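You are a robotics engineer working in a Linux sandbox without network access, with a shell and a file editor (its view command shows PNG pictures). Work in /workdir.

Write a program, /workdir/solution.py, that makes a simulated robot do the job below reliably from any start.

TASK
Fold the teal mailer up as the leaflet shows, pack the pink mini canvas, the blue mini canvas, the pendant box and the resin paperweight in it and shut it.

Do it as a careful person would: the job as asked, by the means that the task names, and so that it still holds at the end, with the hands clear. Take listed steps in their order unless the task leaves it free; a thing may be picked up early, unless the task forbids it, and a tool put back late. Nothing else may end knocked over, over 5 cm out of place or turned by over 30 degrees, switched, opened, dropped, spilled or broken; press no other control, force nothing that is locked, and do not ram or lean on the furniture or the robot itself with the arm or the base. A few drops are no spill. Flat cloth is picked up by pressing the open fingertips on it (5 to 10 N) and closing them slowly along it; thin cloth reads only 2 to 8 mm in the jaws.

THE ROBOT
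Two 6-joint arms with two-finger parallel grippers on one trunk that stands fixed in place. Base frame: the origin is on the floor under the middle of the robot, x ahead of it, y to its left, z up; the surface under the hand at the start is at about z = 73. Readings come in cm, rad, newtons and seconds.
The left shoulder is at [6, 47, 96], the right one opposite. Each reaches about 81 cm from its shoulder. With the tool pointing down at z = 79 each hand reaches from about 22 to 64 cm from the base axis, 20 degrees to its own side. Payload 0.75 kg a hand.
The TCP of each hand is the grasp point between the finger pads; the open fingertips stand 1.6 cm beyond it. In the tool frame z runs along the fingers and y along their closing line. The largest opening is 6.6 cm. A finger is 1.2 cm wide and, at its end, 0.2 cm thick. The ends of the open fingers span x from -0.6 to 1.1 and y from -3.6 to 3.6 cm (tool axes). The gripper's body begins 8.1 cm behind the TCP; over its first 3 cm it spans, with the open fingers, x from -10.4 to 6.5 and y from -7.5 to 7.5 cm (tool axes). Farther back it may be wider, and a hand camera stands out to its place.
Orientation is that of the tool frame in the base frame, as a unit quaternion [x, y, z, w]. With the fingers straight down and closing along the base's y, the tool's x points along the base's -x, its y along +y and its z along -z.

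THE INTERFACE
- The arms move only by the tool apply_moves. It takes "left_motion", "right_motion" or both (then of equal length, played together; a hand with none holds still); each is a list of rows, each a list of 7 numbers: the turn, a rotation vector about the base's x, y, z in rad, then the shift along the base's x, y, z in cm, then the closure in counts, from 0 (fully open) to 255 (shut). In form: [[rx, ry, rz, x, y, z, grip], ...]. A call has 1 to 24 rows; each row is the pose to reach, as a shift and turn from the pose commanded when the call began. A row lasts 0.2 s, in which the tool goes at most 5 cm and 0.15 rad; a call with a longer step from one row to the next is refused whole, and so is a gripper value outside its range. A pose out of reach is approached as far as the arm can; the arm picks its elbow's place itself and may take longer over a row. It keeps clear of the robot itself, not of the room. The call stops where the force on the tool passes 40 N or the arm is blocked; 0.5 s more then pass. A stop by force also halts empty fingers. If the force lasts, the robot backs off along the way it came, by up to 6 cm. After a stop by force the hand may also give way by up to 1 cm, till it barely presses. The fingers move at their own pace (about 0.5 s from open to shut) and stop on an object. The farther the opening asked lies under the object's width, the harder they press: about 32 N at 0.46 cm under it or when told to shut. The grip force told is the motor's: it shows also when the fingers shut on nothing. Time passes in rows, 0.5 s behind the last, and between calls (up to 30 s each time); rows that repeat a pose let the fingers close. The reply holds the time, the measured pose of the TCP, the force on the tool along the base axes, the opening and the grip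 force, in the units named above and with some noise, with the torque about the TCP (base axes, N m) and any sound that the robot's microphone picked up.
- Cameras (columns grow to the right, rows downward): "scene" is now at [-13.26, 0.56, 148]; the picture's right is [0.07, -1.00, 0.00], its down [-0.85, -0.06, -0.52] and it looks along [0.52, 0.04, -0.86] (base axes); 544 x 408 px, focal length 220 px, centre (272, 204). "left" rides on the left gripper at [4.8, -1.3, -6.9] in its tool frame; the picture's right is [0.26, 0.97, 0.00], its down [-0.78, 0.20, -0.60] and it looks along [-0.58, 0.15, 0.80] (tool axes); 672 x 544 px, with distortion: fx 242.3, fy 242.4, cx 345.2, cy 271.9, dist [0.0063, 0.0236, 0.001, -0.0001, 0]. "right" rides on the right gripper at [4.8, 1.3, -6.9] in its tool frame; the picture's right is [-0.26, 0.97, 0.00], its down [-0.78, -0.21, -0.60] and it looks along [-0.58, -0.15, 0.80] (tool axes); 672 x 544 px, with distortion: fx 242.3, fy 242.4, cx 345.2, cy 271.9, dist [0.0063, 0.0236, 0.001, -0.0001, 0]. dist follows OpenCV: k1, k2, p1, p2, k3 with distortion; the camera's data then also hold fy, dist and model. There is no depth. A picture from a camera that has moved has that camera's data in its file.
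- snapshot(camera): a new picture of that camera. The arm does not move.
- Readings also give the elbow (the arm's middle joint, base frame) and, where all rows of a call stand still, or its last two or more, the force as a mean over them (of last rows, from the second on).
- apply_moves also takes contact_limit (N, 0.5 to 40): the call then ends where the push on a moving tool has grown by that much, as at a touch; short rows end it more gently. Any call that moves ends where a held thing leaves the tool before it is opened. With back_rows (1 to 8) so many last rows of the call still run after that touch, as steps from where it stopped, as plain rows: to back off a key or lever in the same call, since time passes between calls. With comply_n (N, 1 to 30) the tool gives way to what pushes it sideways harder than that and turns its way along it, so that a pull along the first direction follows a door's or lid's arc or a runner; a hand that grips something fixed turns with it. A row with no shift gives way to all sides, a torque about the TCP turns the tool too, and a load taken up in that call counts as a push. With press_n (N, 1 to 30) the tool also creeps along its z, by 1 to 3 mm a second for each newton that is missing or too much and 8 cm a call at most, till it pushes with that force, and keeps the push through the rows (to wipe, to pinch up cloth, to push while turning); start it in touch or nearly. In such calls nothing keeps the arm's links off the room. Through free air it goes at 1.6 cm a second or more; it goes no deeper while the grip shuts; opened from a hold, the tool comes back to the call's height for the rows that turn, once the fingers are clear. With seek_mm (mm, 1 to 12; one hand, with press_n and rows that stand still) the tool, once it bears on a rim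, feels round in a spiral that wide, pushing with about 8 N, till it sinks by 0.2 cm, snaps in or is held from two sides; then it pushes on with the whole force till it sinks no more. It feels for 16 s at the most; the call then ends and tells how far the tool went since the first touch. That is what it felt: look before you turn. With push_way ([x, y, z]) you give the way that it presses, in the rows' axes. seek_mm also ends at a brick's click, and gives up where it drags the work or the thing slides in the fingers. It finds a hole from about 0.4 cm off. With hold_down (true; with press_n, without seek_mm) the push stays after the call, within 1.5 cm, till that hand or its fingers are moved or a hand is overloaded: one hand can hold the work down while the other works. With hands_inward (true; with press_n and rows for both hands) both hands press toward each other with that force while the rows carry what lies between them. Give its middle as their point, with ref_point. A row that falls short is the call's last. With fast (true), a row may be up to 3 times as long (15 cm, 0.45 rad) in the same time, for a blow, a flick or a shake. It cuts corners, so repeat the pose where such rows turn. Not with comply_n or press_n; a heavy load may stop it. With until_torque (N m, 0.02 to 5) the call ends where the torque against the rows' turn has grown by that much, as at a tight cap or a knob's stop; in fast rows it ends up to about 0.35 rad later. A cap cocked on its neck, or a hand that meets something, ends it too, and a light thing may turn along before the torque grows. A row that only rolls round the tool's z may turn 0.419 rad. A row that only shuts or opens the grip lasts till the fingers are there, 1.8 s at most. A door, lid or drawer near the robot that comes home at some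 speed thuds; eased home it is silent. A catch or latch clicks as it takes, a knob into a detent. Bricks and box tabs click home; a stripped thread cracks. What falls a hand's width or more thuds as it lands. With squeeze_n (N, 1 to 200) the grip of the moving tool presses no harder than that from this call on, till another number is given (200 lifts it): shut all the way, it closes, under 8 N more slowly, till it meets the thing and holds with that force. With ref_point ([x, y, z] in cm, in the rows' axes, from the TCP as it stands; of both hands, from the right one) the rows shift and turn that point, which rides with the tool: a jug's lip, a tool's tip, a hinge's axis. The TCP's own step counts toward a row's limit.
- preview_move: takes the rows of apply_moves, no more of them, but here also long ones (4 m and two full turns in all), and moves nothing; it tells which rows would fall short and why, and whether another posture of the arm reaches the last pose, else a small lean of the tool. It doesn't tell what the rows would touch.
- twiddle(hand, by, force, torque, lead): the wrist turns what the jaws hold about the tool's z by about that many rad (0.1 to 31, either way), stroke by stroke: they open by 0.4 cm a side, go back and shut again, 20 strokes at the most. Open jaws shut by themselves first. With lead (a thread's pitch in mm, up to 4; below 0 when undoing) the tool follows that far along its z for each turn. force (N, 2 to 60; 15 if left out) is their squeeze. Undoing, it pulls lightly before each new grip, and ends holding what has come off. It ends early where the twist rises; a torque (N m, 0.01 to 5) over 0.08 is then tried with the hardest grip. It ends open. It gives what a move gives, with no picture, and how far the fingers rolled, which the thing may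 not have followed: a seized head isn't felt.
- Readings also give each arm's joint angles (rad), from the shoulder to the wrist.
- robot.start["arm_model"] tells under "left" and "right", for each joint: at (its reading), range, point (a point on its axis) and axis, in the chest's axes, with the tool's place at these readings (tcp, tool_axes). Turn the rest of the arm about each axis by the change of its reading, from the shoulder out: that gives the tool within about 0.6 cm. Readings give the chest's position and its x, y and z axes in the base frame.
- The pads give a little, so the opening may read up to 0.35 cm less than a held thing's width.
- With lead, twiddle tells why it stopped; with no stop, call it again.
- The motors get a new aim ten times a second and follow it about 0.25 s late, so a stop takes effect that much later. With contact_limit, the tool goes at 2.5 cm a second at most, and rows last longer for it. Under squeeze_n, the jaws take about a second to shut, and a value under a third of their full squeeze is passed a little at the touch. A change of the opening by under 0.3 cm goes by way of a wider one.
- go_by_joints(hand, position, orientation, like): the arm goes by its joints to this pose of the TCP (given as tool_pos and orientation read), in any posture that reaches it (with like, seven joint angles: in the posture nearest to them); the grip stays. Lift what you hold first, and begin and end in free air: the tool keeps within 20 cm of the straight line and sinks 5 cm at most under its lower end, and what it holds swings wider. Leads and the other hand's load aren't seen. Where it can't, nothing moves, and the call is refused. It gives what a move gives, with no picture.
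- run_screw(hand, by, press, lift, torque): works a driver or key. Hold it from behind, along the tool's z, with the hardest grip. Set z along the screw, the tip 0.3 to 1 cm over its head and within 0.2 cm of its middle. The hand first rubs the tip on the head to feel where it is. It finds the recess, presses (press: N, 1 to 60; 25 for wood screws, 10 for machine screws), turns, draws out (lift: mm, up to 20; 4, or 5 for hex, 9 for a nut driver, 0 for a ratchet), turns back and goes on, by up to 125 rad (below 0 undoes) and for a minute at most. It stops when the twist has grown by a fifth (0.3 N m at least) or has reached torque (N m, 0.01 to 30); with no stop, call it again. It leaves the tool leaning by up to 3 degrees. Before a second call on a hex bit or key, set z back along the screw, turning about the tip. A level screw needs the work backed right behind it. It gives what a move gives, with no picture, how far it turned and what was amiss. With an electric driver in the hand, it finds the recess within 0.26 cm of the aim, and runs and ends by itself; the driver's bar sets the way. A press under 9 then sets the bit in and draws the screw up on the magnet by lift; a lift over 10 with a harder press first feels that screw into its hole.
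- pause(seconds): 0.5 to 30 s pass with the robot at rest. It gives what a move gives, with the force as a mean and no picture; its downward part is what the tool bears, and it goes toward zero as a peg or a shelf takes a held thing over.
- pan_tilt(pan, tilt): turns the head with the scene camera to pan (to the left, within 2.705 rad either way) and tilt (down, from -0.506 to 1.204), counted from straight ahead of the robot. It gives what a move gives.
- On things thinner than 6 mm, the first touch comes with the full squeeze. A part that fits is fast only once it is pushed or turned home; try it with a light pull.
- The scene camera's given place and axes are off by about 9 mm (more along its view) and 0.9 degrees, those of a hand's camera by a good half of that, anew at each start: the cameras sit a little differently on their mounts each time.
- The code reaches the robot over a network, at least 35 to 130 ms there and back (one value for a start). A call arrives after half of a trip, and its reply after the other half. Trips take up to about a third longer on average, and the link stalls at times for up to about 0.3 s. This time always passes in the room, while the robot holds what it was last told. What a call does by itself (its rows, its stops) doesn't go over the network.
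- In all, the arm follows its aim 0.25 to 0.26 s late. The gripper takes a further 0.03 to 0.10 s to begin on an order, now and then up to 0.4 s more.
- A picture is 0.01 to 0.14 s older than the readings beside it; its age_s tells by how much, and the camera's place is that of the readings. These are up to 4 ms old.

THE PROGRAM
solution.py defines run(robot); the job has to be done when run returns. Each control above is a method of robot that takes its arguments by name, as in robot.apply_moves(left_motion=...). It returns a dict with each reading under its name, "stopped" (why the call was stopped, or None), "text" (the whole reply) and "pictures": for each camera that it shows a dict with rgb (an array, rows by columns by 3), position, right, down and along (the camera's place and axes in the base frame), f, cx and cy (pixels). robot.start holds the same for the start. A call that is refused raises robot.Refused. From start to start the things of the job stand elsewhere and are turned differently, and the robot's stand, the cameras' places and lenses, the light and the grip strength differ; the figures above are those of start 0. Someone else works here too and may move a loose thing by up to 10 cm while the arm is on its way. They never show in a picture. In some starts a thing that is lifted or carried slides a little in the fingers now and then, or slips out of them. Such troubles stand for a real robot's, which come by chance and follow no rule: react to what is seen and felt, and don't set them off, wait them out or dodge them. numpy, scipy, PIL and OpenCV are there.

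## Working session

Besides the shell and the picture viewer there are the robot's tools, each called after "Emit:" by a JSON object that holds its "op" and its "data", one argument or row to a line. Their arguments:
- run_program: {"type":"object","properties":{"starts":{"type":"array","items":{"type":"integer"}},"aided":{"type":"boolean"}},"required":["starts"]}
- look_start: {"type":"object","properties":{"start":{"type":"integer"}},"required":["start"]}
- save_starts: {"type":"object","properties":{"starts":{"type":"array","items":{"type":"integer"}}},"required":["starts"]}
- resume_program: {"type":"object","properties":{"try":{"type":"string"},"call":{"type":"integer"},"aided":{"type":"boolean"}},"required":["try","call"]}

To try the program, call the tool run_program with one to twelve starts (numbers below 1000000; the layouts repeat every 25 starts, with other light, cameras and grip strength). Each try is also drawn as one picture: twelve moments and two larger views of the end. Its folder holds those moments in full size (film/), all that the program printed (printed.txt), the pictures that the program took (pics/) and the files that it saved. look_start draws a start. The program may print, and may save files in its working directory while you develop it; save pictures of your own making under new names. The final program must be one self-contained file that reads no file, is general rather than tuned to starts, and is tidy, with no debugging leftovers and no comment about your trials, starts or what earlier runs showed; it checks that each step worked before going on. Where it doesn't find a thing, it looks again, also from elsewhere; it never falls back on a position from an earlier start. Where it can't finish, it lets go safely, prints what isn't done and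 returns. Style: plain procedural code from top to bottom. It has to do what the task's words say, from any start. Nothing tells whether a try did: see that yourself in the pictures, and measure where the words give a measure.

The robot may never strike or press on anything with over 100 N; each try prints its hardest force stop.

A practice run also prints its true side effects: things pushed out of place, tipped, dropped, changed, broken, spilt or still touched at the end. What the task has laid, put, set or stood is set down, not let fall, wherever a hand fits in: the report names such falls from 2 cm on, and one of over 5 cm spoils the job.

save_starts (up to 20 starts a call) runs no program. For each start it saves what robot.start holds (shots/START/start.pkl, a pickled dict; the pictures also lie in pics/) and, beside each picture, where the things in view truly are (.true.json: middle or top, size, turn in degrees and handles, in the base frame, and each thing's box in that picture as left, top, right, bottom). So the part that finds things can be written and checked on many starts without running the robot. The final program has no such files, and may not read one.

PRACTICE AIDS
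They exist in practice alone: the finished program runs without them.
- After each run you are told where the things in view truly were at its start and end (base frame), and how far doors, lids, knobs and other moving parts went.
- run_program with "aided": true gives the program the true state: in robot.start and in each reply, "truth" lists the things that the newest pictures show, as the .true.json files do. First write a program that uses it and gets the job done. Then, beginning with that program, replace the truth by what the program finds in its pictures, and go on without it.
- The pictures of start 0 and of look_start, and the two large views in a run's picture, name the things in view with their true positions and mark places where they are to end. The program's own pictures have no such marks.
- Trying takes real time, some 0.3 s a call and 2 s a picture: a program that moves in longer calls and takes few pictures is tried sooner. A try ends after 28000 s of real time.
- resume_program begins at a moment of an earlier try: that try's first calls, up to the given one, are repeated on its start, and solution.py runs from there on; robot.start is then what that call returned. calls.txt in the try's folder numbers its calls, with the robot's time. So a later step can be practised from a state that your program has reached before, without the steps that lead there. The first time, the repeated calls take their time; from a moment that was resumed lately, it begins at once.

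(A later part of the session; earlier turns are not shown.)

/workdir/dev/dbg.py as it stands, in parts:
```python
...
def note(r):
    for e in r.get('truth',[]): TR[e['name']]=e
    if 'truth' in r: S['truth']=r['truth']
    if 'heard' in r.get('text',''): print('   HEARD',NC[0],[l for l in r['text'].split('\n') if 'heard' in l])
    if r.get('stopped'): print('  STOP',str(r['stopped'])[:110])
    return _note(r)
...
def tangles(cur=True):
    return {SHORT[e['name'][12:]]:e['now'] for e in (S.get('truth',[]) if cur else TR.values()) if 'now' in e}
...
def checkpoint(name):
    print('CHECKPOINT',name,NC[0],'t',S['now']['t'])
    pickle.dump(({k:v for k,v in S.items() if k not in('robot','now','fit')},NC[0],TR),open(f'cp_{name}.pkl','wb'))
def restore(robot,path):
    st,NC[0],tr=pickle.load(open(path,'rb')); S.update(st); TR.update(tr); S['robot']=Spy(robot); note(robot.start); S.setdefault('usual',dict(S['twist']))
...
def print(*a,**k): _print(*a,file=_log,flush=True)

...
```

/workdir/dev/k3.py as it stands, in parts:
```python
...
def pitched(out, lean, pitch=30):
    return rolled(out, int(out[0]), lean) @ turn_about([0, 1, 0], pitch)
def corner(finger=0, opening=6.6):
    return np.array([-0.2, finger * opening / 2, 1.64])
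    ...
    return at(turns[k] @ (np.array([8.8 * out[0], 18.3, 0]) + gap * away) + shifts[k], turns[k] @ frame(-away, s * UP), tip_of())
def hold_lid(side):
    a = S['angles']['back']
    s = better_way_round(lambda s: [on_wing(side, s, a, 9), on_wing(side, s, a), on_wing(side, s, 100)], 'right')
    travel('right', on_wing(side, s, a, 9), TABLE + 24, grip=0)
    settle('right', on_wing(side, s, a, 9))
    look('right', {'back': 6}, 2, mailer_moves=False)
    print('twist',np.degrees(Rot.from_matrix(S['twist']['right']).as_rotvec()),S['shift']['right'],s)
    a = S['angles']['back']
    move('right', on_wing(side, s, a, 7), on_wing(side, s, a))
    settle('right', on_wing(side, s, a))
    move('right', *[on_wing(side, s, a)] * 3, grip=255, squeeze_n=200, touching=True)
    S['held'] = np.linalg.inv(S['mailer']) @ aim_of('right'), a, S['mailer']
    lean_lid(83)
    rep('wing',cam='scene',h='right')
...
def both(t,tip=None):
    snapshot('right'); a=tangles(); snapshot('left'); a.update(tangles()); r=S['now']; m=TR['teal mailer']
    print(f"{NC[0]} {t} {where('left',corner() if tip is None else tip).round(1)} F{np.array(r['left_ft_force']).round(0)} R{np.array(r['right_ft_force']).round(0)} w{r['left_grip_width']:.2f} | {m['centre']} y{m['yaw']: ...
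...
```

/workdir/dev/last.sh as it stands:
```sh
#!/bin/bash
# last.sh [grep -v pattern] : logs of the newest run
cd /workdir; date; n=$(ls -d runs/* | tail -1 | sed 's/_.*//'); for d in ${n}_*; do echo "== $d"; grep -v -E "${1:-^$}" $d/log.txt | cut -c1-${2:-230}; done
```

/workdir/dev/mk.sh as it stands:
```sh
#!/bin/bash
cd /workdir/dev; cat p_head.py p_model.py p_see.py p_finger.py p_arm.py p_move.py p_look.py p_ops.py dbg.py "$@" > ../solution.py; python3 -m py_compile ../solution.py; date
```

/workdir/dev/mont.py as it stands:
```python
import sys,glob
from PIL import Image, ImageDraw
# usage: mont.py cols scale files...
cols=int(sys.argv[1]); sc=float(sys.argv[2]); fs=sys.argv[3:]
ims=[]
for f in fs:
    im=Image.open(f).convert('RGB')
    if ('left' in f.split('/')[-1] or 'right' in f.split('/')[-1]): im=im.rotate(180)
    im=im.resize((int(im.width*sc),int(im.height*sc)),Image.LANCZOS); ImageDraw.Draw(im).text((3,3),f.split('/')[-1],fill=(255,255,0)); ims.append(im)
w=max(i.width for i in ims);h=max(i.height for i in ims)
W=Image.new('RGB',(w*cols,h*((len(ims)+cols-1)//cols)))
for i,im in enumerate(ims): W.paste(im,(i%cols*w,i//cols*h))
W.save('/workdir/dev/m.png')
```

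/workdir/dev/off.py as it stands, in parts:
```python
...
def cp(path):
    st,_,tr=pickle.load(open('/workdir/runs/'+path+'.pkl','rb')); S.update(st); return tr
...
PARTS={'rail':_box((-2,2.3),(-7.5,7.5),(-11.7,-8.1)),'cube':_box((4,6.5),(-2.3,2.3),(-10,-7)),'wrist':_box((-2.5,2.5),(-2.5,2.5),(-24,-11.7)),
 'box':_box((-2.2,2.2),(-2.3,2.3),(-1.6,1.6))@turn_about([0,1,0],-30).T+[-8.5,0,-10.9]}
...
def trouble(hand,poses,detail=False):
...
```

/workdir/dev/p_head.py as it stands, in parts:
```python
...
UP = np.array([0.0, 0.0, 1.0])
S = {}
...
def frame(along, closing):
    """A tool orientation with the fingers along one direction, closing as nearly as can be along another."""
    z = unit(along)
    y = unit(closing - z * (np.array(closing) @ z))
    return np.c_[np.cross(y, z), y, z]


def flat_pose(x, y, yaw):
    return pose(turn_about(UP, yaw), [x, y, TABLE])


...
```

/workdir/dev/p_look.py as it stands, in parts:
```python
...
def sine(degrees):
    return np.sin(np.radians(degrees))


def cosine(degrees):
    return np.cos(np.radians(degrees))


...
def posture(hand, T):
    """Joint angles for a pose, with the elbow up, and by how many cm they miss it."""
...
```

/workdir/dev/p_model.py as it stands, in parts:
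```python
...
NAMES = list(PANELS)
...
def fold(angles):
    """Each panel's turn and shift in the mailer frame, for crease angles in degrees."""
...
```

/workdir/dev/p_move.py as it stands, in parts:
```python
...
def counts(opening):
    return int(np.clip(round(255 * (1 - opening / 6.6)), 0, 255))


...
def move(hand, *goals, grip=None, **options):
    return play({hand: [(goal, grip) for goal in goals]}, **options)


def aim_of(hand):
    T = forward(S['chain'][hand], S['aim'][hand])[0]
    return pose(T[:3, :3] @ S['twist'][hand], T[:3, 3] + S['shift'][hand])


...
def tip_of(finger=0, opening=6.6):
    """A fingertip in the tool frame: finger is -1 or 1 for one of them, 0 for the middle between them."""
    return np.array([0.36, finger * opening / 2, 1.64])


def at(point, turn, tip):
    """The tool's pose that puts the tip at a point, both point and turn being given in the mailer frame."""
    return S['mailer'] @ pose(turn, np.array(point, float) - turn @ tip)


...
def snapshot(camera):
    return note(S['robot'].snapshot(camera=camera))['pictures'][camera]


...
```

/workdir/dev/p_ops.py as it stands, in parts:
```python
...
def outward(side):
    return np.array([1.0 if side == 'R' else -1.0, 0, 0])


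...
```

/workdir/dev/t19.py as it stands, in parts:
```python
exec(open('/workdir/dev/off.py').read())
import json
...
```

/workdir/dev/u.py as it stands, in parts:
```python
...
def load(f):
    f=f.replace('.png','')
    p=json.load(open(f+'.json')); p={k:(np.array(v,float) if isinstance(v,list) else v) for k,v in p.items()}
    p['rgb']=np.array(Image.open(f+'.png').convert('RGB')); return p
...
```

Emit:
{"op": "resume_program", "data": {
  "try": "066_start14",
  "call": 277,
  "aided": true
}}

```text
start 14: the program ran to its end; ended at 536 s after 31 calls; force stops 0; side effects: mailer left dust is still touched; mailer right side is still touched; mailer right roll is still touched; mailer right inner is still touched; picture: runs/068_start14/film.png
truly, at the start (base frame, cm): teal mailer middle [38.6, 31.0, 73.1], turned -27.0 degrees; pink mini canvas middle [28.1, -7.0, 74.9], turned -15.0 degrees; teal mailer inside top [38.8, 31.3, 73.3], turned -27.0 degrees; blue mini canvas middle [36.0, -9.1, 74.9], turned -22.0 degrees; pendant box middle [31.6, 3.4, 75.0], turned -25.0 degrees; resin paperweight middle [39.5, 1.3, 75.0], turned -19.0 degrees; order board middle [33.8, -2.6, 73.5], turned -19.0 degrees; teal mailer left outer wall middle [27.3, 36.8, 73.1], turned to -0.0 degrees (shut 90.0, open 0.0); teal mailer back wall middle [42.6, 38.8, 73.1], turned to -0.0 degrees (shut 90.0, open 0.0); teal mailer front wall middle [34.6, 23.2, 73.1], turned to 0.0 degrees (shut 90.0, open 0.0); teal mailer left wall top middle [24.4, 38.3, 73.1], turned to -0.0 degrees (shut 90.0, open 0.0); teal mailer left back ear middle [31.8, 44.2, 73.1], turned to 0.0 degrees (shut 90.0, open 0.0); teal mailer left front ear middle [23.9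, 28.8, 73.1], turned to -0.0 degrees (shut 90.0, open 0.0); teal mailer left inner wall middle [21.6, 39.7, 73.1], turned to 0.0 degrees (shut 90.0, open 0.0); teal mailer right outer wall middle [50.0, 25.2, 73.1], turned to -0.0 degrees (shut 90.0, open 0.0); teal mailer lid middle [46.6, 46.5, 73.1], turned to -0.0 degrees (shut 90.0, open 0.0)
truly, at the end (base frame, cm): teal mailer middle [41.9, 28.3, 73.2], turned 91.0 degrees; pink mini canvas middle [28.1, -7.0, 74.9], turned -15.0 degrees; teal mailer inside top [41.5, 28.3, 73.3], turned 91.0 degrees; blue mini canvas middle [36.0, -9.1, 74.9], turned -22.0 degrees; pendant box middle [31.6, 3.4, 75.0], turned -25.0 degrees; resin paperweight middle [39.5, 1.3, 75.0], turned -19.0 degrees; teal mailer right back ear middle [38.3, 37.8, 76.1], turned to 89.7 degrees (shut 90.0, open 0.0); teal mailer left lid wing middle [36.1, 17.4, 84.8], turned to -0.4 degrees (shut 90.0, open 0.0); teal mailer right inner wall middle [41.8, 37.2, 76.3], turned to 103.0 degrees (shut 90.0, open 0.0); teal mailer right outer wall middle [41.8, 38.1, 76.1], turned to 90.1 degrees (shut 90.0, open 0.0); teal mailer right wall top middle [41.8, 37.8, 79.1], turned to 70.6 degrees (shut 90.0, open 0.0); teal mailer right lid wing middle [35.8, 39.1, 84.8], turned to 0.2 degrees (shut 90.0, open 0.0); teal mailer back wall middle [35.8, 28.2, 76.1], turned to 85.8 degrees (shut 90.0, open 0.0); teal mailer lid middle [35.9, 28.2, 84.7], turned to 6.8 degrees (shut 90.0, open 0.0); teal mailer left wall top middle [42.2, 13.0, 76.0], turned to 0.4 degrees (shut 90.0, open 0.0); teal mailer left inner wall middle [42.2, 10.2, 77.5], turned to 0.3 degrees (shut 90.0, open 0.0)
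truly, parts that move: teal mailer left outer wall turns from 90 (shut) to 0 (open) degrees: -0 at the start, -0 to -0 on the way, -0 at the end; teal mailer back wall turns from 90 (shut) to 0 (open) degrees: -0 at the start, -0 to 85.8 on the way, 85.8 at the end; teal mailer front wall turns from 90 (shut) to 0 (open) degrees: 0 at the start, 0 to 0 on the way, 0 at the end; teal mailer left wall top turns from 90 (shut) to 0 (open) degrees: -0 at the start, -0 to 0.5 on the way, 0.4 at the end; teal mailer left back ear turns from 90 (shut) to 0 (open) degrees: 0 at the start, 0 to 0 on the way, 0 at the end; teal mailer left front ear turns from 90 (shut) to 0 (open) degrees: -0 at the start, -0 to -0 on the way, -0 at the end; teal mailer left inner wall turns from 90 (shut) to 0 (open) degrees: 0 at the start, 0 to 0.3 on the way, 0.3 at the end; teal mailer right outer wall turns from 90 (shut) to 0 (open) degrees: -0 at the start, -0 to 90.5 on the way, 90.1 at the end
```

```bash
/workdir/dev/last.sh '^$' 260
```

```text
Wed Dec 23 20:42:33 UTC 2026
== runs/068_start14
[9.42 4.2  2.2 ]
280 firm [9.8 4.  2.4] F[-8.  5.  7.] R[-10. -16.   8.] w0.86 | [41.6, 28.4, 73.1] y92 t0 bearR=90.0 innerR=120.3 outerR=90.4 topR=59.1 fearR=90.0 back=84.9 lid=8.9
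283 low 1.7 [9.9 4.1 2.3] F[-12.   4.  17.] R[-10. -15.   7.] w0.86 | [41.6, 28.4, 73.1] y92 t0 bearR=90.0 innerR=119.0 outerR=90.4 topR=60.5 fearR=90.0 back=84.9 lid=8.7
286 low 1.2 [9.9 4.1 2.2] F[-21.   7.  24.] R[ -7. -13.   6.] w0.86 | [41.6, 28.4, 73.1] y92 t0 bearR=89.9 innerR=117.6 outerR=90.4 topR=62.1 fearR=90.0 back=85.3 lid=7.9
289 low 0.8 [9.9 4.1 2.1] F[-19.   6.  32.] R[ -7. -12.   6.] w0.86 | [41.7, 28.4, 73.1] y92 t0 bearR=89.9 innerR=113.9 outerR=90.3 topR=66.0 fearR=89.9 back=85.3 lid=7.7
CHECKPOINT low 289 t 522.1
292 g214 n12 None [9.6 3.6 1.8] F[-6.  2. 25.] R[ -5. -10.   5.] w1.39 | [41.8, 28.3, 73.2] y91 t0 bearR=89.9 innerR=102.2 outerR=90.3 topR=70.6 back=85.3 lid=7.1
295 g255 n12 None [9.6 3.6 1.8] F[-5.  2. 24.] R[-5. -8.  6.] w1.35 | [41.9, 28.3, 73.1] y91 t0 bearR=89.8 innerR=102.5 outerR=90.3 topR=70.6 back=85.5 lid=7.1
298 g255 n12 20 [9.6 3.6 1.8] F[-6.  1. 24.] R[-5. -7.  5.] w1.35 | [41.9, 28.3, 73.1] y91 t0 bearR=89.8 innerR=102.7 outerR=90.2 topR=70.6 back=85.7 lid=7.1
301 g214 n12 20 [9.6 3.5 1.8] F[-4.  2. 24.] R[-4. -7.  5.] w1.32 | [41.9, 28.3, 73.1] y91 t0 bearR=89.7 innerR=102.9 outerR=90.1 topR=70.6 back=85.8 lid=7.1
304 g255 n12 25 [9.6 3.5 1.8] F[-7.  3. 29.] R[-4. -5.  6.] w1.32 | [41.9, 28.3, 73.1] y91 t0 bearR=89.7 innerR=103.1 outerR=90.1 topR=70.6 back=85.8 lid=7.1
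{'bearR': 89.7, 'wingL': -0.5, 'innerR': 103.1, 'outerR': 90.1, 'topR': 70.6, 'wingR': 0.2, 'back': 85.8, 'lid': 7.1, 'topL': 0.4, 'innerL': 0.3}
CHECKPOINT pressed 305 t 533.7
308 g139 n200 None [9.6 3.4 1.6] F[-8.  3. 27.] R[-3. -4.  5.] w3.04 | [41.9, 28.3, 73.2] y91 t0 bearR=89.7 innerR=103.0 outerR=90.1 topR=70.6 back=85.8 lid=6.8
```

```bash
cd /workdir/dev; cat > k4.py <<'E'
exec(open('/workdir/dev/k3.py').read().split('def run(')[0])
def run(robot):
    restore(robot,'/workdir/runs/066_start14/cp_leaned.pkl')
    out=outward('R')
    p=(np.linalg.inv(S['mailer'])@aim_of('left')@[*corner(),1])[:3]; print(p)
    def low(z,pitch): return at([p[0]+0.15,p[1],z],pitched(out,0,pitch),corner())
    def still(g,n,rows=3,**k):
        S['grip']['left']=g
        note(S['robot'].apply_moves(left_motion=[[0,0,0,0,0,0,g]]*rows,squeeze_n=n,**k)); both('g%d n%d %s'%(g,n,k.get('press_n')))
    move('left',*[aim_of('left')]*2,grip=255,squeeze_n=4,touching=True); both('soft')
    for z,pitch in ((1.7,45),(1.0,47)):
        ok=move('left',low(z,pitch),low(z,pitch),touching=True,step=0.5,turn=0.06); both('low %s'%z)
    checkpoint('low')
    for n in (10,16,22,30): still(255,n,4)
    checkpoint('slid')
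    still(counts(2.2),200,4)
    still(counts(2.2),200,10,press_n=20,push_way=[0,0,-1])
    still(counts(2.2),200,10,press_n=27,push_way=[0,0,-1])
    snapshot('scene'); print(tangles())
    checkpoint('pressed')
E
./mk.sh k4.py
```

```text
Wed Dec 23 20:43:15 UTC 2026
```

Emit:
{"op": "resume_program", "data": {
  "try": "066_start14",
  "call": 277,
  "aided": true
}}

```text
start 14: the program ran to its end; ended at 535 s after 31 calls; force stops 1, the hardest at 40 N; side effects: mailer left dust is still touched; mailer right roll is still touched; mailer right inner is still touched; picture: runs/069_start14/film.png
truly, at the start (base frame, cm): teal mailer middle [38.6, 31.0, 73.1], turned -27.0 degrees; pink mini canvas middle [28.1, -7.0, 74.9], turned -15.0 degrees; teal mailer inside top [38.8, 31.3, 73.3], turned -27.0 degrees; blue mini canvas middle [36.0, -9.1, 74.9], turned -22.0 degrees; pendant box middle [31.6, 3.4, 75.0], turned -25.0 degrees; resin paperweight middle [39.5, 1.3, 75.0], turned -19.0 degrees; order board middle [33.8, -2.6, 73.5], turned -19.0 degrees; teal mailer left outer wall middle [27.3, 36.8, 73.1], turned to -0.0 degrees (shut 90.0, open 0.0); teal mailer back wall middle [42.6, 38.8, 73.1], turned to -0.0 degrees (shut 90.0, open 0.0); teal mailer front wall middle [34.6, 23.2, 73.1], turned to 0.0 degrees (shut 90.0, open 0.0); teal mailer left wall top middle [24.4, 38.3, 73.1], turned to -0.0 degrees (shut 90.0, open 0.0); teal mailer left back ear middle [31.8, 44.2, 73.1], turned to 0.0 degrees (shut 90.0, open 0.0); teal mailer left front ear middle [23.9, 28.8, 73.1], turned to -0.0 degrees (shut 90.0, open 0.0); teal mailer left inner wall middle [21.6, 39.7, 73.1], turned to 0.0 degrees (shut 90.0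, open 0.0); teal mailer right outer wall middle [50.0, 25.2, 73.1], turned to -0.0 degrees (shut 90.0, open 0.0); teal mailer lid middle [46.6, 46.5, 73.1], turned to -0.0 degrees (shut 90.0, open 0.0)
truly, at the end (base frame, cm): teal mailer middle [41.9, 28.4, 73.2], turned 92.0 degrees; pink mini canvas middle [28.1, -7.0, 74.9], turned -15.0 degrees; teal mailer inside top [41.5, 28.4, 73.3], turned 92.0 degrees; blue mini canvas middle [36.0, -9.1, 74.9], turned -22.0 degrees; pendant box middle [31.6, 3.4, 75.0], turned -25.0 degrees; resin paperweight middle [39.5, 1.3, 75.0], turned -19.0 degrees; teal mailer right back ear middle [38.1, 37.7, 76.1], turned to 90.0 degrees (shut 90.0, open 0.0); teal mailer left lid wing middle [36.2, 17.3, 84.9], turned to -1.4 degrees (shut 90.0, open 0.0); teal mailer right inner wall middle [41.6, 37.5, 76.2], turned to 95.9 degrees (shut 90.0, open 0.0); teal mailer right outer wall middle [41.6, 38.2, 76.1], turned to 90.4 degrees (shut 90.0, open 0.0); teal mailer right wall top middle [41.6, 37.8, 79.0], turned to 84.5 degrees (shut 90.0, open 0.0); teal mailer right front ear middle [45.2, 38.0, 76.2], turned to 90.0 degrees (shut 90.0, open 0.0); teal mailer right lid wing middle [35.6, 39.0, 84.9], turned to 0.2 degrees (shut 90.0, open 0.0); teal mailer back wall middle [35.9, 28.2, 76.1], turned to 85.9 degrees (shut 90.0, open 0.0); teal mailer lid middle [35.9, 28.2, 84.7], turned to 6.3 degrees (shut 90.0, open 0.0); teal mailer left wall top middle [42.5, 13.1, 76.0], turned to 0.4 degrees (shut 90.0, open 0.0)
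truly, parts that move: teal mailer left outer wall turns from 90 (shut) to 0 (open) degrees: -0 at the start, -0 to -0 on the way, -0 at the end; teal mailer back wall turns from 90 (shut) to 0 (open) degrees: -0 at the start, -0 to 85.9 on the way, 85.9 at the end; teal mailer front wall turns from 90 (shut) to 0 (open) degrees: 0 at the start, 0 to 0 on the way, 0 at the end; teal mailer left wall top turns from 90 (shut) to 0 (open) degrees: -0 at the start, -0 to 0.5 on the way, 0.4 at the end; teal mailer left back ear turns from 90 (shut) to 0 (open) degrees: 0 at the start, 0 to 0 on the way, 0 at the end; teal mailer left front ear turns from 90 (shut) to 0 (open) degrees: -0 at the start, -0 to -0 on the way, -0 at the end; teal mailer left inner wall turns from 90 (shut) to 0 (open) degrees: 0 at the start, 0 to 0 on the way, 0 at the end; teal mailer right outer wall turns from 90 (shut) to 0 (open) degrees: -0 at the start, -0 to 90.4 on the way, 90.4 at the end
```

```bash
/workdir/dev/last.sh '^$' 260
```

```text
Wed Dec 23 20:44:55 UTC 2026
== runs/069_start14
[9.42 4.2  2.2 ]
280 soft [9.7 4.1 2.4] F[-8.  4.  7.] R[-10. -17.   7.] w1.29 | [41.5, 28.4, 73.1] y92 t0 bearR=89.7 innerR=117.4 outerR=90.2 topR=55.8 fearR=89.9 back=85.1 lid=8.6
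283 low 1.7 [9.8 4.1 1.9] F[-13.   3.  11.] R[ -9. -14.   7.] w1.19 | [41.5, 28.4, 73.2] y92 t0 bearR=89.6 innerR=115.6 outerR=90.1 topR=60.3 fearR=89.6 back=85.9 lid=7.4
286 low 1.0 [9.7 4.  1.9] F[-20.   5.  25.] R[ -7. -12.   6.] w1.19 | [41.6, 28.4, 73.2] y92 t0 bearR=89.7 innerR=108.2 outerR=90.1 topR=68.1 fearR=89.7 back=85.9 lid=6.8
CHECKPOINT low 286 t 521.1
289 g255 n10 None [9.7 3.9 2. ] F[-20.   6.  24.] R[ -6. -12.   5.] w1.12 | [41.7, 28.4, 73.2] y92 t0 bearR=89.7 innerR=107.5 outerR=90.1 topR=69.1 fearR=89.7 back=85.9 lid=6.8
292 g255 n16 None [9.7 3.9 1.9] F[-8.  3. 22.] R[ -5. -10.   6.] w0.96 | [41.8, 28.3, 73.2] y92 t0 bearR=89.6 innerR=109.3 outerR=90.0 topR=69.2 fearR=89.6 back=85.9 lid=6.9
295 g255 n22 None [9.7 3.9 1.9] F[-11.   3.  22.] R[ -4. -10.   6.] w0.82 | [41.9, 28.3, 73.2] y93 t0 bearR=89.6 innerR=109.6 outerR=90.0 topR=70.4 fearR=89.6 back=85.7 lid=7.1
298 g255 n30 None [9.8 3.8 1.9] F[-10.   3.  21.] R[-4. -8.  6.] w0.82 | [41.9, 28.3, 73.2] y93 t0 bearR=89.6 innerR=109.5 outerR=89.9 topR=70.6 fearR=89.6 back=85.8 lid=7.0
CHECKPOINT slid 298 t 527.8
   HEARD 299 ['heard: click, click']
301 g170 n200 None [9.7 3.8 1.9] F[-9.  1. 20.] R[-4. -8.  6.] w2.24 | [41.9, 28.3, 73.2] y92 t0 bearR=89.8 innerR=99.3 outerR=90.2 topR=79.9 fearR=89.8 back=85.9 lid=7.0
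304 g170 n200 20 [9.6 3.8 1.8] F[-13.   2.  25.] R[-2. -6.  4.] w2.24 | [41.9, 28.4, 73.2] y92 t0 bearR=90.0 innerR=99.2 outerR=90.4 topR=81.1 fearR=90.0 back=85.9 lid=6.8
  STOP stopped in row 9 (left hand): the force on the tool passed its limit at 40 N (the readings are from after the 
307 g170 n200 27 [9.6 3.6 1.8] F[ 1. -0.  5.] R[ 2.  4. -0.] w2.24 | [41.9, 28.4, 73.2] y92 t0 bearR=90.0 innerR=95.9 outerR=90.4 topR=84.5 fearR=90.0 back=85.9 lid=6.3
{'bearR': 90.0, 'wingL': -1.4, 'innerR': 95.9, 'outerR': 90.4, 'topR': 84.5, 'fearR': 90.0, 'wingR': 0.2, 'back': 85.9, 'lid': 6.3, 'topL': 0.4}
CHECKPOINT pressed 308 t 534.7
```

```bash
cd /workdir/dev
cat > t20.py <<'E'
import json,glob,numpy as np
for n in range(25):
    fs=glob.glob(f'/workdir/shots/{n}/pics/*scene.true.json')
    if not fs: print(n,'none'); continue
    d=json.load(open(fs[0])); d=d if isinstance(d,list) else d.get('things',d)
    T={e['name']:e for e in d}
    if n==0: print([ (e['name'],{k:v for k,v in e.items() if k!='name'}) for e in d if 'mailer' not in e['name'] or 'inside' in e['name']])
    s=f'{n:2d} '
    for k in ('order board','pink mini canvas','blue mini canvas','pendant box','resin paperweight'):
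        e=T.get(k)
        s+= ' none' if e is None else f" | {e['centre'][0]:.0f},{e['centre'][1]:.0f},{e['yaw']:.0f} R{np.hypot(e['centre'][0]-6,e['centre'][1]+47):.0f}"
    b=T['order board']; c,sn=np.cos(np.radians(b['yaw'])),np.sin(np.radians(b['yaw']))
    P=np.array([[b['centre'][0]+c*x-sn*y,b['centre'][1]+sn*x+c*y] for x in (-b['size'][0]/2,b['size'][0]/2) for y in (-b['size'][1]/2,b['size'][1]/2)])
    print(s,'top',P[P[:,1].argmax()].round(0))
E
python3 t20.py; nproc
```

```text
[('pink mini canvas', {'centre': [50.5, -23.4, 74.9], 'size': [5.0, 7.0, 1.6], 'yaw': 138.0, 'tilt': 0, 'foot_top_z': [74.1, 75.7], 'box': [332, 159, 354, 177]}), ('teal mailer inside', {'top': [42.6, 16.7, 73.3], 'size': [15.2, 9.1], 'yaw': 51.0}), ('blue mini canvas', {'centre': [44.5, -17.9, 74.9], 'size': [5.0, 7.0, 1.6], 'yaw': 131.0, 'tilt': 0, 'foot_top_z': [74.1, 75.7], 'box': [320, 169, 341, 188]}), ('pendant box', {'centre': [42.7, -31.1, 75.0], 'size': [4.6, 4.6, 1.8], 'yaw': 128.0, 'tilt': 0, 'foot_top_z': [74.1, 75.9], 'box': [355, 177, 373, 192]}), ('resin paperweight', {'centre': [36.6, -25.6, 75.0], 'size': [4.8, 4.8, 1.8], 'yaw': 134.0, 'tilt': 0, 'foot_top_z': [74.1, 75.9], 'box': [344, 190, 358, 202]}), ('order board', {'centre': [43.5, -24.8, 73.5], 'size': [17.0, 26.0, 1.1], 'yaw': 134.0, 'tilt': 0, 'foot_top_z': [73.0, 74.1], 'box': [309, 155, 386, 217]})]
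 0  | 44,-25,134 R44 | 50,-23,138 R50 | 44,-18,131 R48 | 43,-31,128 R40 | 37,-26,134 R37 top [ 47. -10.]
 1  | 53,-20,75 R54 | 58,-26,79 R56 | 59,-18,72 R61 | 47,-23,69 R47 | 48,-15,75 R53 top [42. -9.]
 2  | 42,-26,-48 R41 | 35,-28,-44 R35 | 40,-33,-51 R37 | 43,-20,-54 R46 | 49,-26,-48 R48 top [ 46. -11.]
 3  | 53,-10,-37 R60 | 46,-12,-33 R53 | 53,-16,-40 R56 | 52,-3,-43 R64 | 59,-8,-37 R66 top [54.  6.]
 4  | 33,-17,-165 R40 | 36,-10,-161 R47 | 28,-13,-168 R40 | 38,-21,-171 R42 | 31,-24,-165 R34 top [38. -3.]
 5  | 50,-14,93 R55 | 56,-18,97 R58 | 55,-10,90 R62 | 45,-19,87 R48 | 44,-11,93 R53 top [63. -5.]
 6  | 41,-24,122 R41 | 48,-25,126 R48 | 43,-18,119 R47 | 39,-31,116 R37 | 34,-24,122 R36 top [ 47. -10.]
2Traceback (most recent call last):
  File "/workdir/dev/t20.py", line 12, in <module>
    b=T['order board']; c,sn=np.cos(np.radians(b['yaw'])),np.sin(np.radians(b['yaw']))
      ~^^^^^^^^^^^^^^^
KeyError: 'order board'
```

```bash
cd /workdir/dev; sed -i "s/    b=T\['order board'\]; /    if 'order board' not in T: print(s, [k for k in T if 'mailer' not in k]); continue\n    b=T['order board']; /; s/    if n==0.*//" t20.py; python3 t20.py | tail -18
```

```text
 7  none | 43,4,-90 R64 | 43,-4,-97 R57 | 54,4,-100 R70 | 54,-5,-94 R64 ['pink mini canvas', 'blue mini canvas', 'pendant box', 'resin paperweight', 'purple poured coaster']
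 8  none | 56,-27,101 R54 | 55,-19,94 R56 | 45,-28,91 R43 | 44,-20,97 R46 ['pink mini canvas', 'blue mini canvas', 'pendant box', 'resin paperweight']
 9  | 46,-11,-47 R54 | 39,-12,-43 R48 | 45,-18,-50 R49 | 46,-4,-53 R59 | 52,-10,-47 R59 top [49.  4.]
10  none | 39,-6,-64 R53 | 43,-14,-71 R50 | 50,-2,-74 R62 | 53,-10,-68 R60 ['pink mini canvas', 'blue mini canvas', 'pendant box', 'resin paperweight']
11  | 41,-26,165 R41 | 46,-21,169 R48 | 38,-19,162 R43 | 44,-32,159 R41 | 36,-30,165 R34 top [ 36. -11.]
12  none | 47,-5,-96 R59 | 46,-13,-103 R53 | 58,-7,-106 R66 | 57,-15,-100 R60 ['pink mini canvas', 'blue mini canvas', 'pendant box', 'resin paperweight']
13  | 56,-23,55 R55 | 58,-30,59 R55 | 62,-23,52 R61 | 49,-24,49 R49 | 54,-17,55 R56 top [50. -9.]
14  | 34,-3,-19 R52 | 28,-7,-15 R46 | 36,-9,-22 R48 | 32,3,-25 R57 | 40,1,-19 R59 top [30. 12.]
15  | 40,-8,34 R51 | 40,-15,38 R46 | 46,-10,31 R54 | 33,-6,28 R49 | 40,-1,34 R57 top [39.  8.]
16  | 50,-2,-95 R63 | 45,2,-91 R63 | 45,-6,-98 R57 | 56,2,-101 R70 | 56,-7,-95 R64 top [38.  8.]
17  | 50,-22,-166 R51 | 53,-15,-162 R57 | 45,-17,-169 R49 | 56,-26,-172 R54 | 48,-28,-166 R46 top [56. -7.]
18  | 44,-18,25 R48 | 42,-25,29 R43 | 50,-21,22 R51 | 38,-15,19 R45 | 45,-11,25 R53 top [46. -2.]
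19  none | 39,-10,-58 R50 | 43,-17,-65 R48 | 49,-5,-68 R60 | 53,-12,-62 R59 ['pink mini canvas', 'blue mini canvas', 'pendant box', 'resin paperweight']
20  none | 51,-13,160 R56 | 43,-10,153 R52 | 46,-23,150 R47 | 39,-20,156 R42 ['pink mini canvas', 'blue mini canvas', 'pendant box', 'resin paperweight']
21  | 37,-16,-101 R44 | 32,-11,-97 R44 | 31,-19,-104 R37 | 42,-13,-107 R50 | 41,-21,-101 R44 top [26. -5.]
22  none | 52,-6,-175 R61 | 43,-7,178 R55 | 52,-18,175 R54 | 44,-18,-179 R47 ['pink mini canvas', 'blue mini canvas', 'pendant box', 'resin paperweight']
23  none | 44,-10,-62 R53 | 48,-17,-69 R51 | 54,-6,-72 R63 | 58,-13,-66 R62 ['pink mini canvas', 'blue mini canvas', 'pendant box', 'resin paperweight']
24  | 47,-22,-42 R48 | 40,-24,-38 R41 | 46,-29,-45 R44 | 47,-16,-48 R52 | 54,-21,-42 R54 top [49. -7.]
```

```bash
cd /workdir/dev; cat t18.py | head -40; cat > t21.py <<'E'
exec(open('/workdir/dev/off.py').read())
src=open('/workdir/dev/k3.py').read(); exec(src.split('def hold_lid')[0])
cp('069_start14/cp_pressed')
def on_wing(side, s, back, gap=0.0, slant=25, y=18.3):
    turns, shifts = fold({'back': back})
    k, out = NAMES.index('wing' + side), outward(side)
    away = out * cosine(slant) + np.array([0, sine(slant), 0])
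    return at(turns[k] @ (np.array([9.2 * out[0], y, 0]) + gap * away) + shifts[k], turns[k] @ frame(-away, s * UP), tip_of())
def lway(side):
    out=outward(side); s=int(out[0])
    def t(x,y,z,lean,pitch=30,w=0): return at(out * x + [0, y, z], pitched(out, lean, pitch), corner(-s, w))
    return [t(24.5,2,9,-35),t(23.5,2,1.6,-42),t(14,2,3,-42),t(9.9,3,4.8,-40),t(5.8,4.2,7.5,-20,w=5),t(7,4.2,3,14,w=3),t(9,4.2,1,0,47)]
def lowest(T): return (np.vstack(list(PARTS.values()))@T[:3,:3].T+T[:3,3])[:,2].min()-73
for x in (41,43,45):
  for y in (24,26,28):
    for yaw in (-95,-105,-115):
        S['mailer']=flat_pose(x,y,yaw)
        r=[(round(trouble('right',[on_wing('R',s,86,9,sl,19),on_wing('R',s,86,0,sl,19)]),1),s,sl,round(lowest(on_wing('R',s,86,0,sl,19)),1)) for s in (1,-1) for sl in (12,20,28)]
        print(x,y,yaw,'L %.1f'%trouble('left',lway('L')),*[f'{a}({s},{sl},z{z})' for a,s,sl,z in r])
E
python3 t21.py
```

```text
exec(open('off.py').read()); tr=cp('046_start14/cp_creased'); print(S['angles'],S['mailer'][:2,3],yaw_of(S['mailer']))
exec(open('j3.py').read().split('def right_back')[0])
def pitched(out, lean, pitch=30):
    return rolled(out, int(out[0]), lean) @ turn_about([0, 1, 0], pitch)
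for side,near,Ms in (('R','L',[(x,y,a) for x,y in ((40,28),(43,28),(40,31),(43,30),(46,28)) for a in (62,75,90)]),('L','R',[(x,y,a) for x,y in ((40,28),(43,28),(40,31),(43,30),(46,28)) for a in (-118,-105,-90)])):
  out=outward(side); s=int(out[0])
  for M in Ms:
    S['mailer']=flat_pose(*M)
    def P(x,y,z,lean,pitch,f,w): return at(out*x+[0,y,z],pitched(out,lean,pitch),np.array([-0.2,f*w/2,1.64]))
    way=[P(25,2,8,-45,20,0,0),P(24,2,1.6,-45,20,0,0),P(10,2,4.6,-45,20,0,0),P(5.6,4.2,7.7,-26,30,-s,4.6),P(7,4.2,3.5,14,30,-s,3),P(9.5,4.2,2.4,0,30,0,1),P(9.5,4.2,0.8,0,45,0,1)]
    b=trouble('left',way)
    r=[round(trouble('right',[on_wing(near,k,82,x=17,slant=sl),on_wing(near,k,82,x=9.5,slant=sl),on_wing(near,k,100,x=9.5,slant=sl)]),2) for sl in (15,30) for k in (1,-1)]
    print(side,M,round(b,2),r, on_wing(near,1,82,x=9.5)[:3,3], on_wing(near,1,82,x=9.5)[:3,0])
41 24 -95 L 2.2 0.1(1,12,z8.8) 0.1(1,20,z10.2) 0.1(1,28,z11.7) 0.2(-1,12,z4.3) 0.1(-1,20,z6.4) 0.1(-1,28,z8.6)
41 24 -105 L 3.7 0.1(1,12,z8.8) 0.1(1,20,z10.2) 0.1(1,28,z11.7) 0.1(-1,12,z4.3) 0.1(-1,20,z6.4) 0.1(-1,28,z8.6)
41 24 -115 L 5.9 0.0(1,12,z8.8) 0.0(1,20,z10.2) 0.1(1,28,z11.7) 0.1(-1,12,z4.3) 0.1(-1,20,z6.4) 0.1(-1,28,z8.6)
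41 26 -95 L 2.8 0.1(1,12,z8.8) 0.1(1,20,z10.2) 0.3(1,28,z11.7) 0.4(-1,12,z4.3) 0.3(-1,20,z6.4) 0.5(-1,28,z8.6)
41 26 -105 L 4.2 0.1(1,12,z8.8) 0.1(1,20,z10.2) 0.1(1,28,z11.7) 0.1(-1,12,z4.3) 0.1(-1,20,z6.4) 0.1(-1,28,z8.6)
41 26 -115 L 6.3 0.0(1,12,z8.8) 0.0(1,20,z10.2) 0.4(1,28,z11.7) 0.1(-1,12,z4.3) 0.1(-1,20,z6.4) 0.1(-1,28,z8.6)
41 28 -95 L 3.7 0.3(1,12,z8.8) 0.6(1,20,z10.2) 1.3(1,28,z11.7) 4.5(-1,12,z4.3) 3.1(-1,20,z6.4) 5.6(-1,28,z8.6)
41 28 -105 L 4.6 0.1(1,12,z8.8) 0.1(1,20,z10.2) 0.1(1,28,z11.7) 0.1(-1,12,z4.3) 0.1(-1,20,z6.4) 0.1(-1,28,z8.6)
41 28 -115 L 3.4 0.0(1,12,z8.8) 0.0(1,20,z10.2) 0.2(1,28,z11.7) 0.1(-1,12,z4.3) 0.1(-1,20,z6.4) 0.1(-1,28,z8.6)
43 24 -95 L 1.8 0.1(1,12,z8.8) 0.1(1,20,z10.2) 0.2(1,28,z11.7) 0.4(-1,12,z4.3) 0.3(-1,20,z6.4) 0.5(-1,28,z8.6)
43 24 -105 L 3.8 0.1(1,12,z8.8) 0.1(1,20,z10.2) 0.1(1,28,z11.7) 0.1(-1,12,z4.3) 0.1(-1,20,z6.4) 0.1(-1,28,z8.6)
43 24 -115 L 6.7 0.0(1,12,z8.8) 0.0(1,20,z10.2) 0.1(1,28,z11.7) 0.1(-1,12,z4.3) 0.1(-1,20,z6.4) 0.1(-1,28,z8.6)
43 26 -95 L 2.5 0.3(1,12,z8.8) 0.5(1,20,z10.2) 1.0(1,28,z11.7) 4.0(-1,12,z4.3) 2.6(-1,20,z6.4) 4.7(-1,28,z8.6)
43 26 -105 L 4.4 0.1(1,12,z8.8) 0.1(1,20,z10.2) 0.1(1,28,z11.7) 0.1(-1,12,z4.3) 0.1(-1,20,z6.4) 0.1(-1,28,z8.6)
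43 26 -115 L 3.2 0.0(1,12,z8.8) 0.0(1,20,z10.2) 0.2(1,28,z11.7) 0.1(-1,12,z4.3) 0.1(-1,20,z6.4) 0.1(-1,28,z8.6)
43 28 -95 L 3.1 2.4(1,12,z8.8) 4.4(1,20,z10.2) 16.3(1,28,z11.7) 10.6(-1,12,z4.3) 6.7(-1,20,z6.4) 18.6(-1,28,z8.6)
43 28 -105 L 4.9 0.1(1,12,z8.8) 0.1(1,20,z10.2) 0.1(1,28,z11.7) 0.3(-1,12,z4.3) 0.2(-1,20,z6.4) 0.1(-1,28,z8.6)
43 28 -115 L 4.8 0.0(1,12,z8.8) 0.0(1,20,z10.2) 0.1(1,28,z11.7) 0.1(-1,12,z4.3) 0.1(-1,20,z6.4) 0.1(-1,28,z8.6)
45 24 -95 L 1.5 0.3(1,12,z8.8) 0.4(1,20,z10.2) 0.9(1,28,z11.7) 4.3(-1,12,z4.3) 2.8(-1,20,z6.4) 4.8(-1,28,z8.6)
45 24 -105 L 29.1 0.1(1,12,z8.8) 0.1(1,20,z10.2) 0.1(1,28,z11.7) 0.1(-1,12,z4.3) 0.1(-1,20,z6.4) 0.1(-1,28,z8.6)
45 24 -115 L 22.9 0.0(1,12,z8.8) 0.0(1,20,z10.2) 0.1(1,28,z11.7) 0.0(-1,12,z4.3) 0.0(-1,20,z6.4) 0.1(-1,28,z8.6)
45 26 -95 L 2.3 1.7(1,12,z8.8) 3.4(1,20,z10.2) 15.8(1,28,z11.7) 10.5(-1,12,z4.3) 6.9(-1,20,z6.4) 18.4(-1,28,z8.6)
45 26 -105 L 29.9 0.1(1,12,z8.8) 0.1(1,20,z10.2) 0.1(1,28,z11.7) 0.3(-1,12,z4.3) 0.1(-1,20,z6.4) 0.1(-1,28,z8.6)
45 26 -115 L 4.8 0.0(1,12,z8.8) 0.0(1,20,z10.2) 0.1(1,28,z11.7) 0.1(-1,12,z4.3) 0.1(-1,20,z6.4) 0.1(-1,28,z8.6)
45 28 -95 L 33.2 8.6(1,12,z8.8) 18.3(1,20,z10.2) 9.3(1,28,z11.7) 10.9(-1,12,z4.3) 21.7(-1,20,z6.4) 16.5(-1,28,z8.6)
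45 28 -105 L 5.4 0.2(1,12,z8.8) 0.2(1,20,z10.2) 0.6(1,28,z11.7) 0.5(-1,12,z4.3) 0.4(-1,20,z6.4) 0.7(-1,28,z8.6)
45 28 -115 L 6.8 0.0(1,12,z8.8) 0.1(1,20,z10.2) 0.1(1,28,z11.7) 0.1(-1,12,z4.3) 0.1(-1,20,z6.4) 0.1(-1,28,z8.6)
```

```bash
cd /workdir/dev; cat > t21.py <<'E'
exec(open('/workdir/dev/off.py').read())
src=open('/workdir/dev/k3.py').read(); exec(src.split('def hold_lid')[0])
cp('069_start14/cp_pressed')
print(np.degrees(S['chain']['left']['range']))
def lway(side,lean=-32,p0=10):
    out=outward(side); s=int(out[0])
    def t(x,y,z,lean,pitch=30,w=0): return at(out * x + [0, y, z], pitched(out, lean, pitch), corner(-s, w))
    return [t(23.5,1,9,lean,p0),t(23.5,1,1.6,lean,p0),t(16.9,1.5,7,lean,20),t(10.2,4,8,lean),t(8,4,6.8,lean),t(5.8,4.2,7.5,-28,w=5),t(7,4.2,3,14,w=3),t(9,4.2,1,0,47)]
for M in ((43,26,-105),(43,24,-98),(45,26,-105),(46,26,-110)):
    S['mailer']=flat_pose(*M); print(M)
    for T in lway('L'):
        q,m=posture('left',T); print('  ',np.degrees(q).round(0),round(m,2),round(trouble('left',[T]),2),(T[:3,3]-20*T[:3,2]).round(0))
S['mailer']=flat_pose(41,28,90); print('st1')
for T in lway('R'):
    q,m=posture('left',T); print('  ',np.degrees(q).round(0),round(m,2),round(trouble('left',[T]),2),(T[:3,3]-20*T[:3,2]).round(0))
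E
python3 t21.py
```

```text
[[-175.  175.]
 [-104.   70.]
 [   2.  178.]
 [-175.  175.]
 [-105.  126.]
 [-175.  175.]]
(43, 26, -105)
   [-18.  34.  94.  39.  68. 133.] 0.0 0.03 [ 50.  60. 100.]
   [-18.  43.  93.  42.  61. 126.] 0.0 0.04 [50. 60. 93.]
   [-12.  29. 111.  56.  51. 120.] 0.0 0.05 [45. 54. 97.]
   [ -2.  25. 119.  80.  39. 107.] 0.0 0.07 [42. 47. 97.]
   [  2.  27. 121.  86.  37. 103.] 0.0 0.07 [41. 45. 96.]
   [  4.  26. 121.  86.  33. 103.] 0.0 0.07 [41. 44. 96.]
   [ 25.  27. 121. -84.  14. -92.] 0.0 0.07 [38. 31. 95.]
   [  16.   34.  131.   -3.  -34. -174.] 0.0 0.38 [34. 38. 89.]
(43, 24, -98)
   [-18.  27. 106.  43.  60. 133.] 0.0 0.04 [ 45.  59. 100.]
   [-18.  38. 106.  48.  53. 124.] 0.0 0.04 [45. 59. 93.]
   [-10.  24. 120.  65.  43. 119.] 0.0 0.06 [41. 52. 97.]
   [  2.  22. 125.  93.  33. 102.] 0.0 0.08 [39. 45. 97.]
   [  6.  24. 126. 100.  31.  98.] 0.0 0.09 [39. 43. 96.]
   [  8.  24. 125. 100.  27.  97.] 0.0 0.09 [39. 42. 96.]
   [ 29.  28. 120. -76.  20. -91.] 0.0 0.07 [37. 29. 95.]
   [  23.   34.  132. -165.   35.    0.] 0.0 0.14 [33. 35. 89.]
(45, 26, -105)
   [-17.  37.  88.  38.  70. 135.] 0.0 0.03 [ 52.  60. 100.]
   [-17.  46.  88.  41.  63. 129.] 0.0 0.04 [52. 60. 93.]
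   [-11.  32. 106.  55.  52. 123.] 0.0 0.05 [47. 54. 97.]
   [ -1.  28. 115.  77.  40. 111.] 0.0 0.07 [44. 47. 97.]
   [  2.  29. 116.  83.  37. 107.] 0.0 0.07 [43. 45. 96.]
   [  3.  29. 116.  82.  33. 108.] 0.0 0.07 [43. 44. 96.]
   [  23.   29.  117.  -75.   14. -102.] 0.0 0.07 [40. 31. 95.]
   [  15.   36.  127.   -5.  -31. -173.] 0.0 0.34 [36. 38. 89.]
(46, 26, -110)
   [-15.  43.  76.  36.  76. 137.] 0.0 0.03 [ 55.  60. 100.]
   [-15.  51.  76.  38.  69. 131.] 0.0 0.03 [55. 60. 93.]
   [-10.  36.  96.  51.  57. 126.] 0.0 0.04 [50. 54. 97.]
   [ -1.  31. 107.  70.  44. 115.] 0.0 0.06 [47. 47. 97.]
   [  2.  32. 109.  75.  41. 112.] 0.0 0.07 [46. 45. 96.]
   [  3.  32. 110.  74.  37. 112.] 0.0 0.06 [46. 44. 96.]
   [  22.   31.  114.  -68.   11. -115.] 0.0 0.06 [41. 32. 95.]
   [  13.   37.  123.  -17.  -29. -167.] 0.0 0.05 [38. 38. 89.]
st1
   [-21.  26. 106.  23.  72. -34.] 0.0 0.02 [ 44.  63. 100.]
   [-21.  36. 106.  25.  63. -38.] 0.0 0.02 [44. 63. 93.]
   [-11.  31. 104.  23.  75. -27.] 0.0 0.02 [47. 56. 97.]
   [ -0.  32. 103.  24.  81. -19.] 0.0 0.02 [48. 48. 97.]
   [  3.  34. 103.  26.  78. -18.] 0.0 0.02 [48. 46. 96.]
   [  4.  33. 104.  24.  77. -14.] 0.0 0.02 [47. 45. 96.]
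   [21. 40. 96. -3. 80. 28.] 0.0 0.0 [47. 32. 95.]
   [13. 52. 84.  7. 92. 12.] 0.0 0.01 [52. 37. 89.]
```

```bash
cd /workdir/dev; cat > t21.py <<'E'
exec(open('/workdir/dev/off.py').read())
src=open('/workdir/dev/k3.py').read(); exec(src.split('def hold_lid')[0])
cp('069_start14/cp_pressed')
def on_wing(side, s, back, gap=0.0, slant=25, y=18.8):
    turns, shifts = fold({'back': back})
    k, out = NAMES.index('wing' + side), outward(side)
    away = out * cosine(slant) + np.array([0, sine(slant), 0])
    return at(turns[k] @ (np.array([9.2 * out[0], y, 0]) + gap * away) + shifts[k], turns[k] @ frame(-away, s * UP), tip_of())
def lway(side,lean=-30,p0=10,p=22,top=8):
    out=outward(side); s=int(out[0])
    def t(x,y,z,lean,pitch=p,w=0): return at(out * x + [0, y, z], pitched(out, lean, pitch), corner(-s, w))
    return [t(23,0,9,lean,p0),t(23,0,1.6,lean,p0),t(16.9,1,7,lean,15),t(10.2,2.5,8,lean),t(8,2.5,6.8,lean),t(5.8,2.5,7.5,-28,w=5),t(7,2.5,3,top,w=3),t(9,2.5,2.4,0,w=1),t(9,4,2.4,0,35),t(9,4.2,1,0,47)]
ALL=np.vstack(list(PARTS.values()))[::3]
for yaw in (-120,-130,-140,-150):
  for x,y in ((38,25),(38,28),(41,25),(41,28),(44,25),(44,28)):
    S['mailer']=flat_pose(x,y,yaw); W=lway('L')
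    b,Q=trouble('left',W,True)
    P=np.vstack([ALL@T[:3,:3].T+T[:3,3] for T in W]); P=P[P[:,2]<92]; far=P[P[:,0].argmax()]
    r=[round(trouble('right',[on_wing('R',s,86,9,sl),on_wing('R',s,86,0,sl)]),1) for s in (1,-1) for sl in (20,30)]
    print(x,y,yaw,'L %.1f'%b,'q3',Q[:,3].min().round(),Q[:,3].max().round(),'q4',np.abs(Q[:,4]).min().round(),'q5',Q[:,5].min().round(),Q[:,5].max().round(),'far',far.round(),r)
E
python3 t21.py; python3 mont.py 5 0.55 $(for n in 0 1 2 3 4 5 6 7 8 9 10 11 12 13 14 15 16 17 18 19; do ls /workdir/shots/$n/pics/*scene.png; done)
```

```text
38 25 -120 L 4.9 q3 -13.0 157.0 q4 8.0 q5 11.0 175.0 far [58. 50. 92.] [np.float64(0.3), np.float64(0.2), np.float64(0.5), np.float64(0.1)]
38 28 -120 L 0.9 q3 0.0 150.0 q4 7.0 q5 12.0 169.0 far [58. 53. 92.] [np.float64(0.0), np.float64(0.1), np.float64(1.3), np.float64(0.1)]
41 25 -120 L 1.6 q3 -6.0 153.0 q4 11.0 q5 15.0 175.0 far [61. 50. 92.] [np.float64(0.0), np.float64(0.7), np.float64(0.2), np.float64(0.1)]
41 28 -120 L 0.9 q3 4.0 146.0 q4 10.0 q5 17.0 164.0 far [61. 53. 92.] [np.float64(0.0), np.float64(0.1), np.float64(0.3), np.float64(0.1)]
44 25 -120 L 0.8 q3 -2.0 147.0 q4 12.0 q5 20.0 172.0 far [64. 50. 92.] [np.float64(0.0), np.float64(0.8), np.float64(0.1), np.float64(0.1)]
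44 28 -120 L 0.7 q3 5.0 141.0 q4 14.0 q5 22.0 162.0 far [64. 53. 92.] [np.float64(0.0), np.float64(0.0), np.float64(0.1), np.float64(0.1)]
38 25 -130 L 0.7 q3 15.0 139.0 q4 10.0 q5 19.0 149.0 far [62. 46. 92.] [np.float64(0.4), np.float64(0.1), np.float64(1.1), np.float64(1.0)]
38 28 -130 L 0.6 q3 27.0 133.0 q4 10.0 q5 20.0 132.0 far [62. 49. 92.] [np.float64(0.4), np.float64(0.1), np.float64(1.1), np.float64(1.0)]
41 25 -130 L 0.5 q3 14.0 133.0 q4 14.0 q5 25.0 148.0 far [65. 46. 92.] [np.float64(0.0), np.float64(0.1), np.float64(0.3), np.float64(0.1)]
41 28 -130 L 0.5 q3 23.0 127.0 q4 13.0 q5 26.0 136.0 far [65. 49. 92.] [np.float64(0.1), np.float64(0.1), np.float64(0.2), np.float64(0.1)]
44 25 -130 L 0.4 q3 13.0 126.0 q4 17.0 q5 32.0 148.0 far [68. 46. 92.] [np.float64(0.0), np.float64(0.1), np.float64(0.3), np.float64(0.0)]
44 28 -130 L 0.3 q3 19.0 121.0 q4 17.0 q5 33.0 138.0 far [68. 49. 92.] [np.float64(0.1), np.float64(0.1), np.float64(0.1), np.float64(0.1)]
38 25 -140 L 0.4 q3 29.0 121.0 q4 14.0 q5 28.0 128.0 far [66. 48. 90.] [np.float64(1.8), np.float64(0.7), np.float64(2.6), np.float64(2.6)]
38 28 -140 L 0.3 q3 27.0 116.0 q4 15.0 q5 28.0 126.0 far [66. 51. 90.] [np.float64(1.8), np.float64(0.7), np.float64(2.6), np.float64(2.6)]
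41 25 -140 L 0.7 q3 26.0 114.0 q4 18.0 q5 35.0 132.0 far [69. 48. 90.] [np.float64(0.9), np.float64(0.1), np.float64(1.8), np.float64(1.7)]
41 28 -140 L 1.1 q3 28.0 109.0 q4 18.0 q5 35.0 130.0 far [69. 51. 90.] [np.float64(0.9), np.float64(0.1), np.float64(1.7), np.float64(1.7)]
44 25 -140 L 40.6 q3 29.0 92.0 q4 104.0 q5 135.0 175.0 far [72. 48. 90.] [np.float64(0.1), np.float64(0.1), np.float64(0.8), np.float64(0.8)]
44 28 -140 L 41.1 q3 28.0 94.0 q4 107.0 q5 133.0 175.0 far [72. 51. 90.] [np.float64(0.1), np.float64(0.1), np.float64(0.9), np.float64(0.8)]
38 25 -150 L 4.5 q3 27.0 104.0 q4 19.0 q5 37.0 130.0 far [69. 43. 90.] [np.float64(2.9), np.float64(1.7), np.float64(37.9), np.float64(3.9)]
38 28 -150 L 4.5 q3 26.0 100.0 q4 20.0 q5 36.0 127.0 far [69. 46. 90.] [np.float64(2.9), np.float64(1.7), np.float64(38.5), np.float64(3.9)]
41 25 -150 L 17.1 q3 27.0 97.0 q4 23.0 q5 44.0 130.0 far [72. 43. 90.] [np.float64(39.8), np.float64(0.8), np.float64(3.0), np.float64(3.0)]
41 28 -150 L 17.1 q3 26.0 94.0 q4 23.0 q5 43.0 128.0 far [72. 46. 90.] [np.float64(40.6), np.float64(0.8), np.float64(3.0), np.float64(3.0)]
44 25 -150 L 40.0 q3 27.0 87.0 q4 109.0 q5 131.0 175.0 far [75. 43. 90.] [np.float64(1.1), np.float64(0.1), np.float64(2.1), np.float64(2.1)]
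44 28 -150 L 40.6 q3 26.0 89.0 q4 110.0 q5 128.0 175.0 far [75. 46. 90.] [np.float64(1.1), np.float64(0.1), np.float64(2.1), np.float64(2.1)]
```

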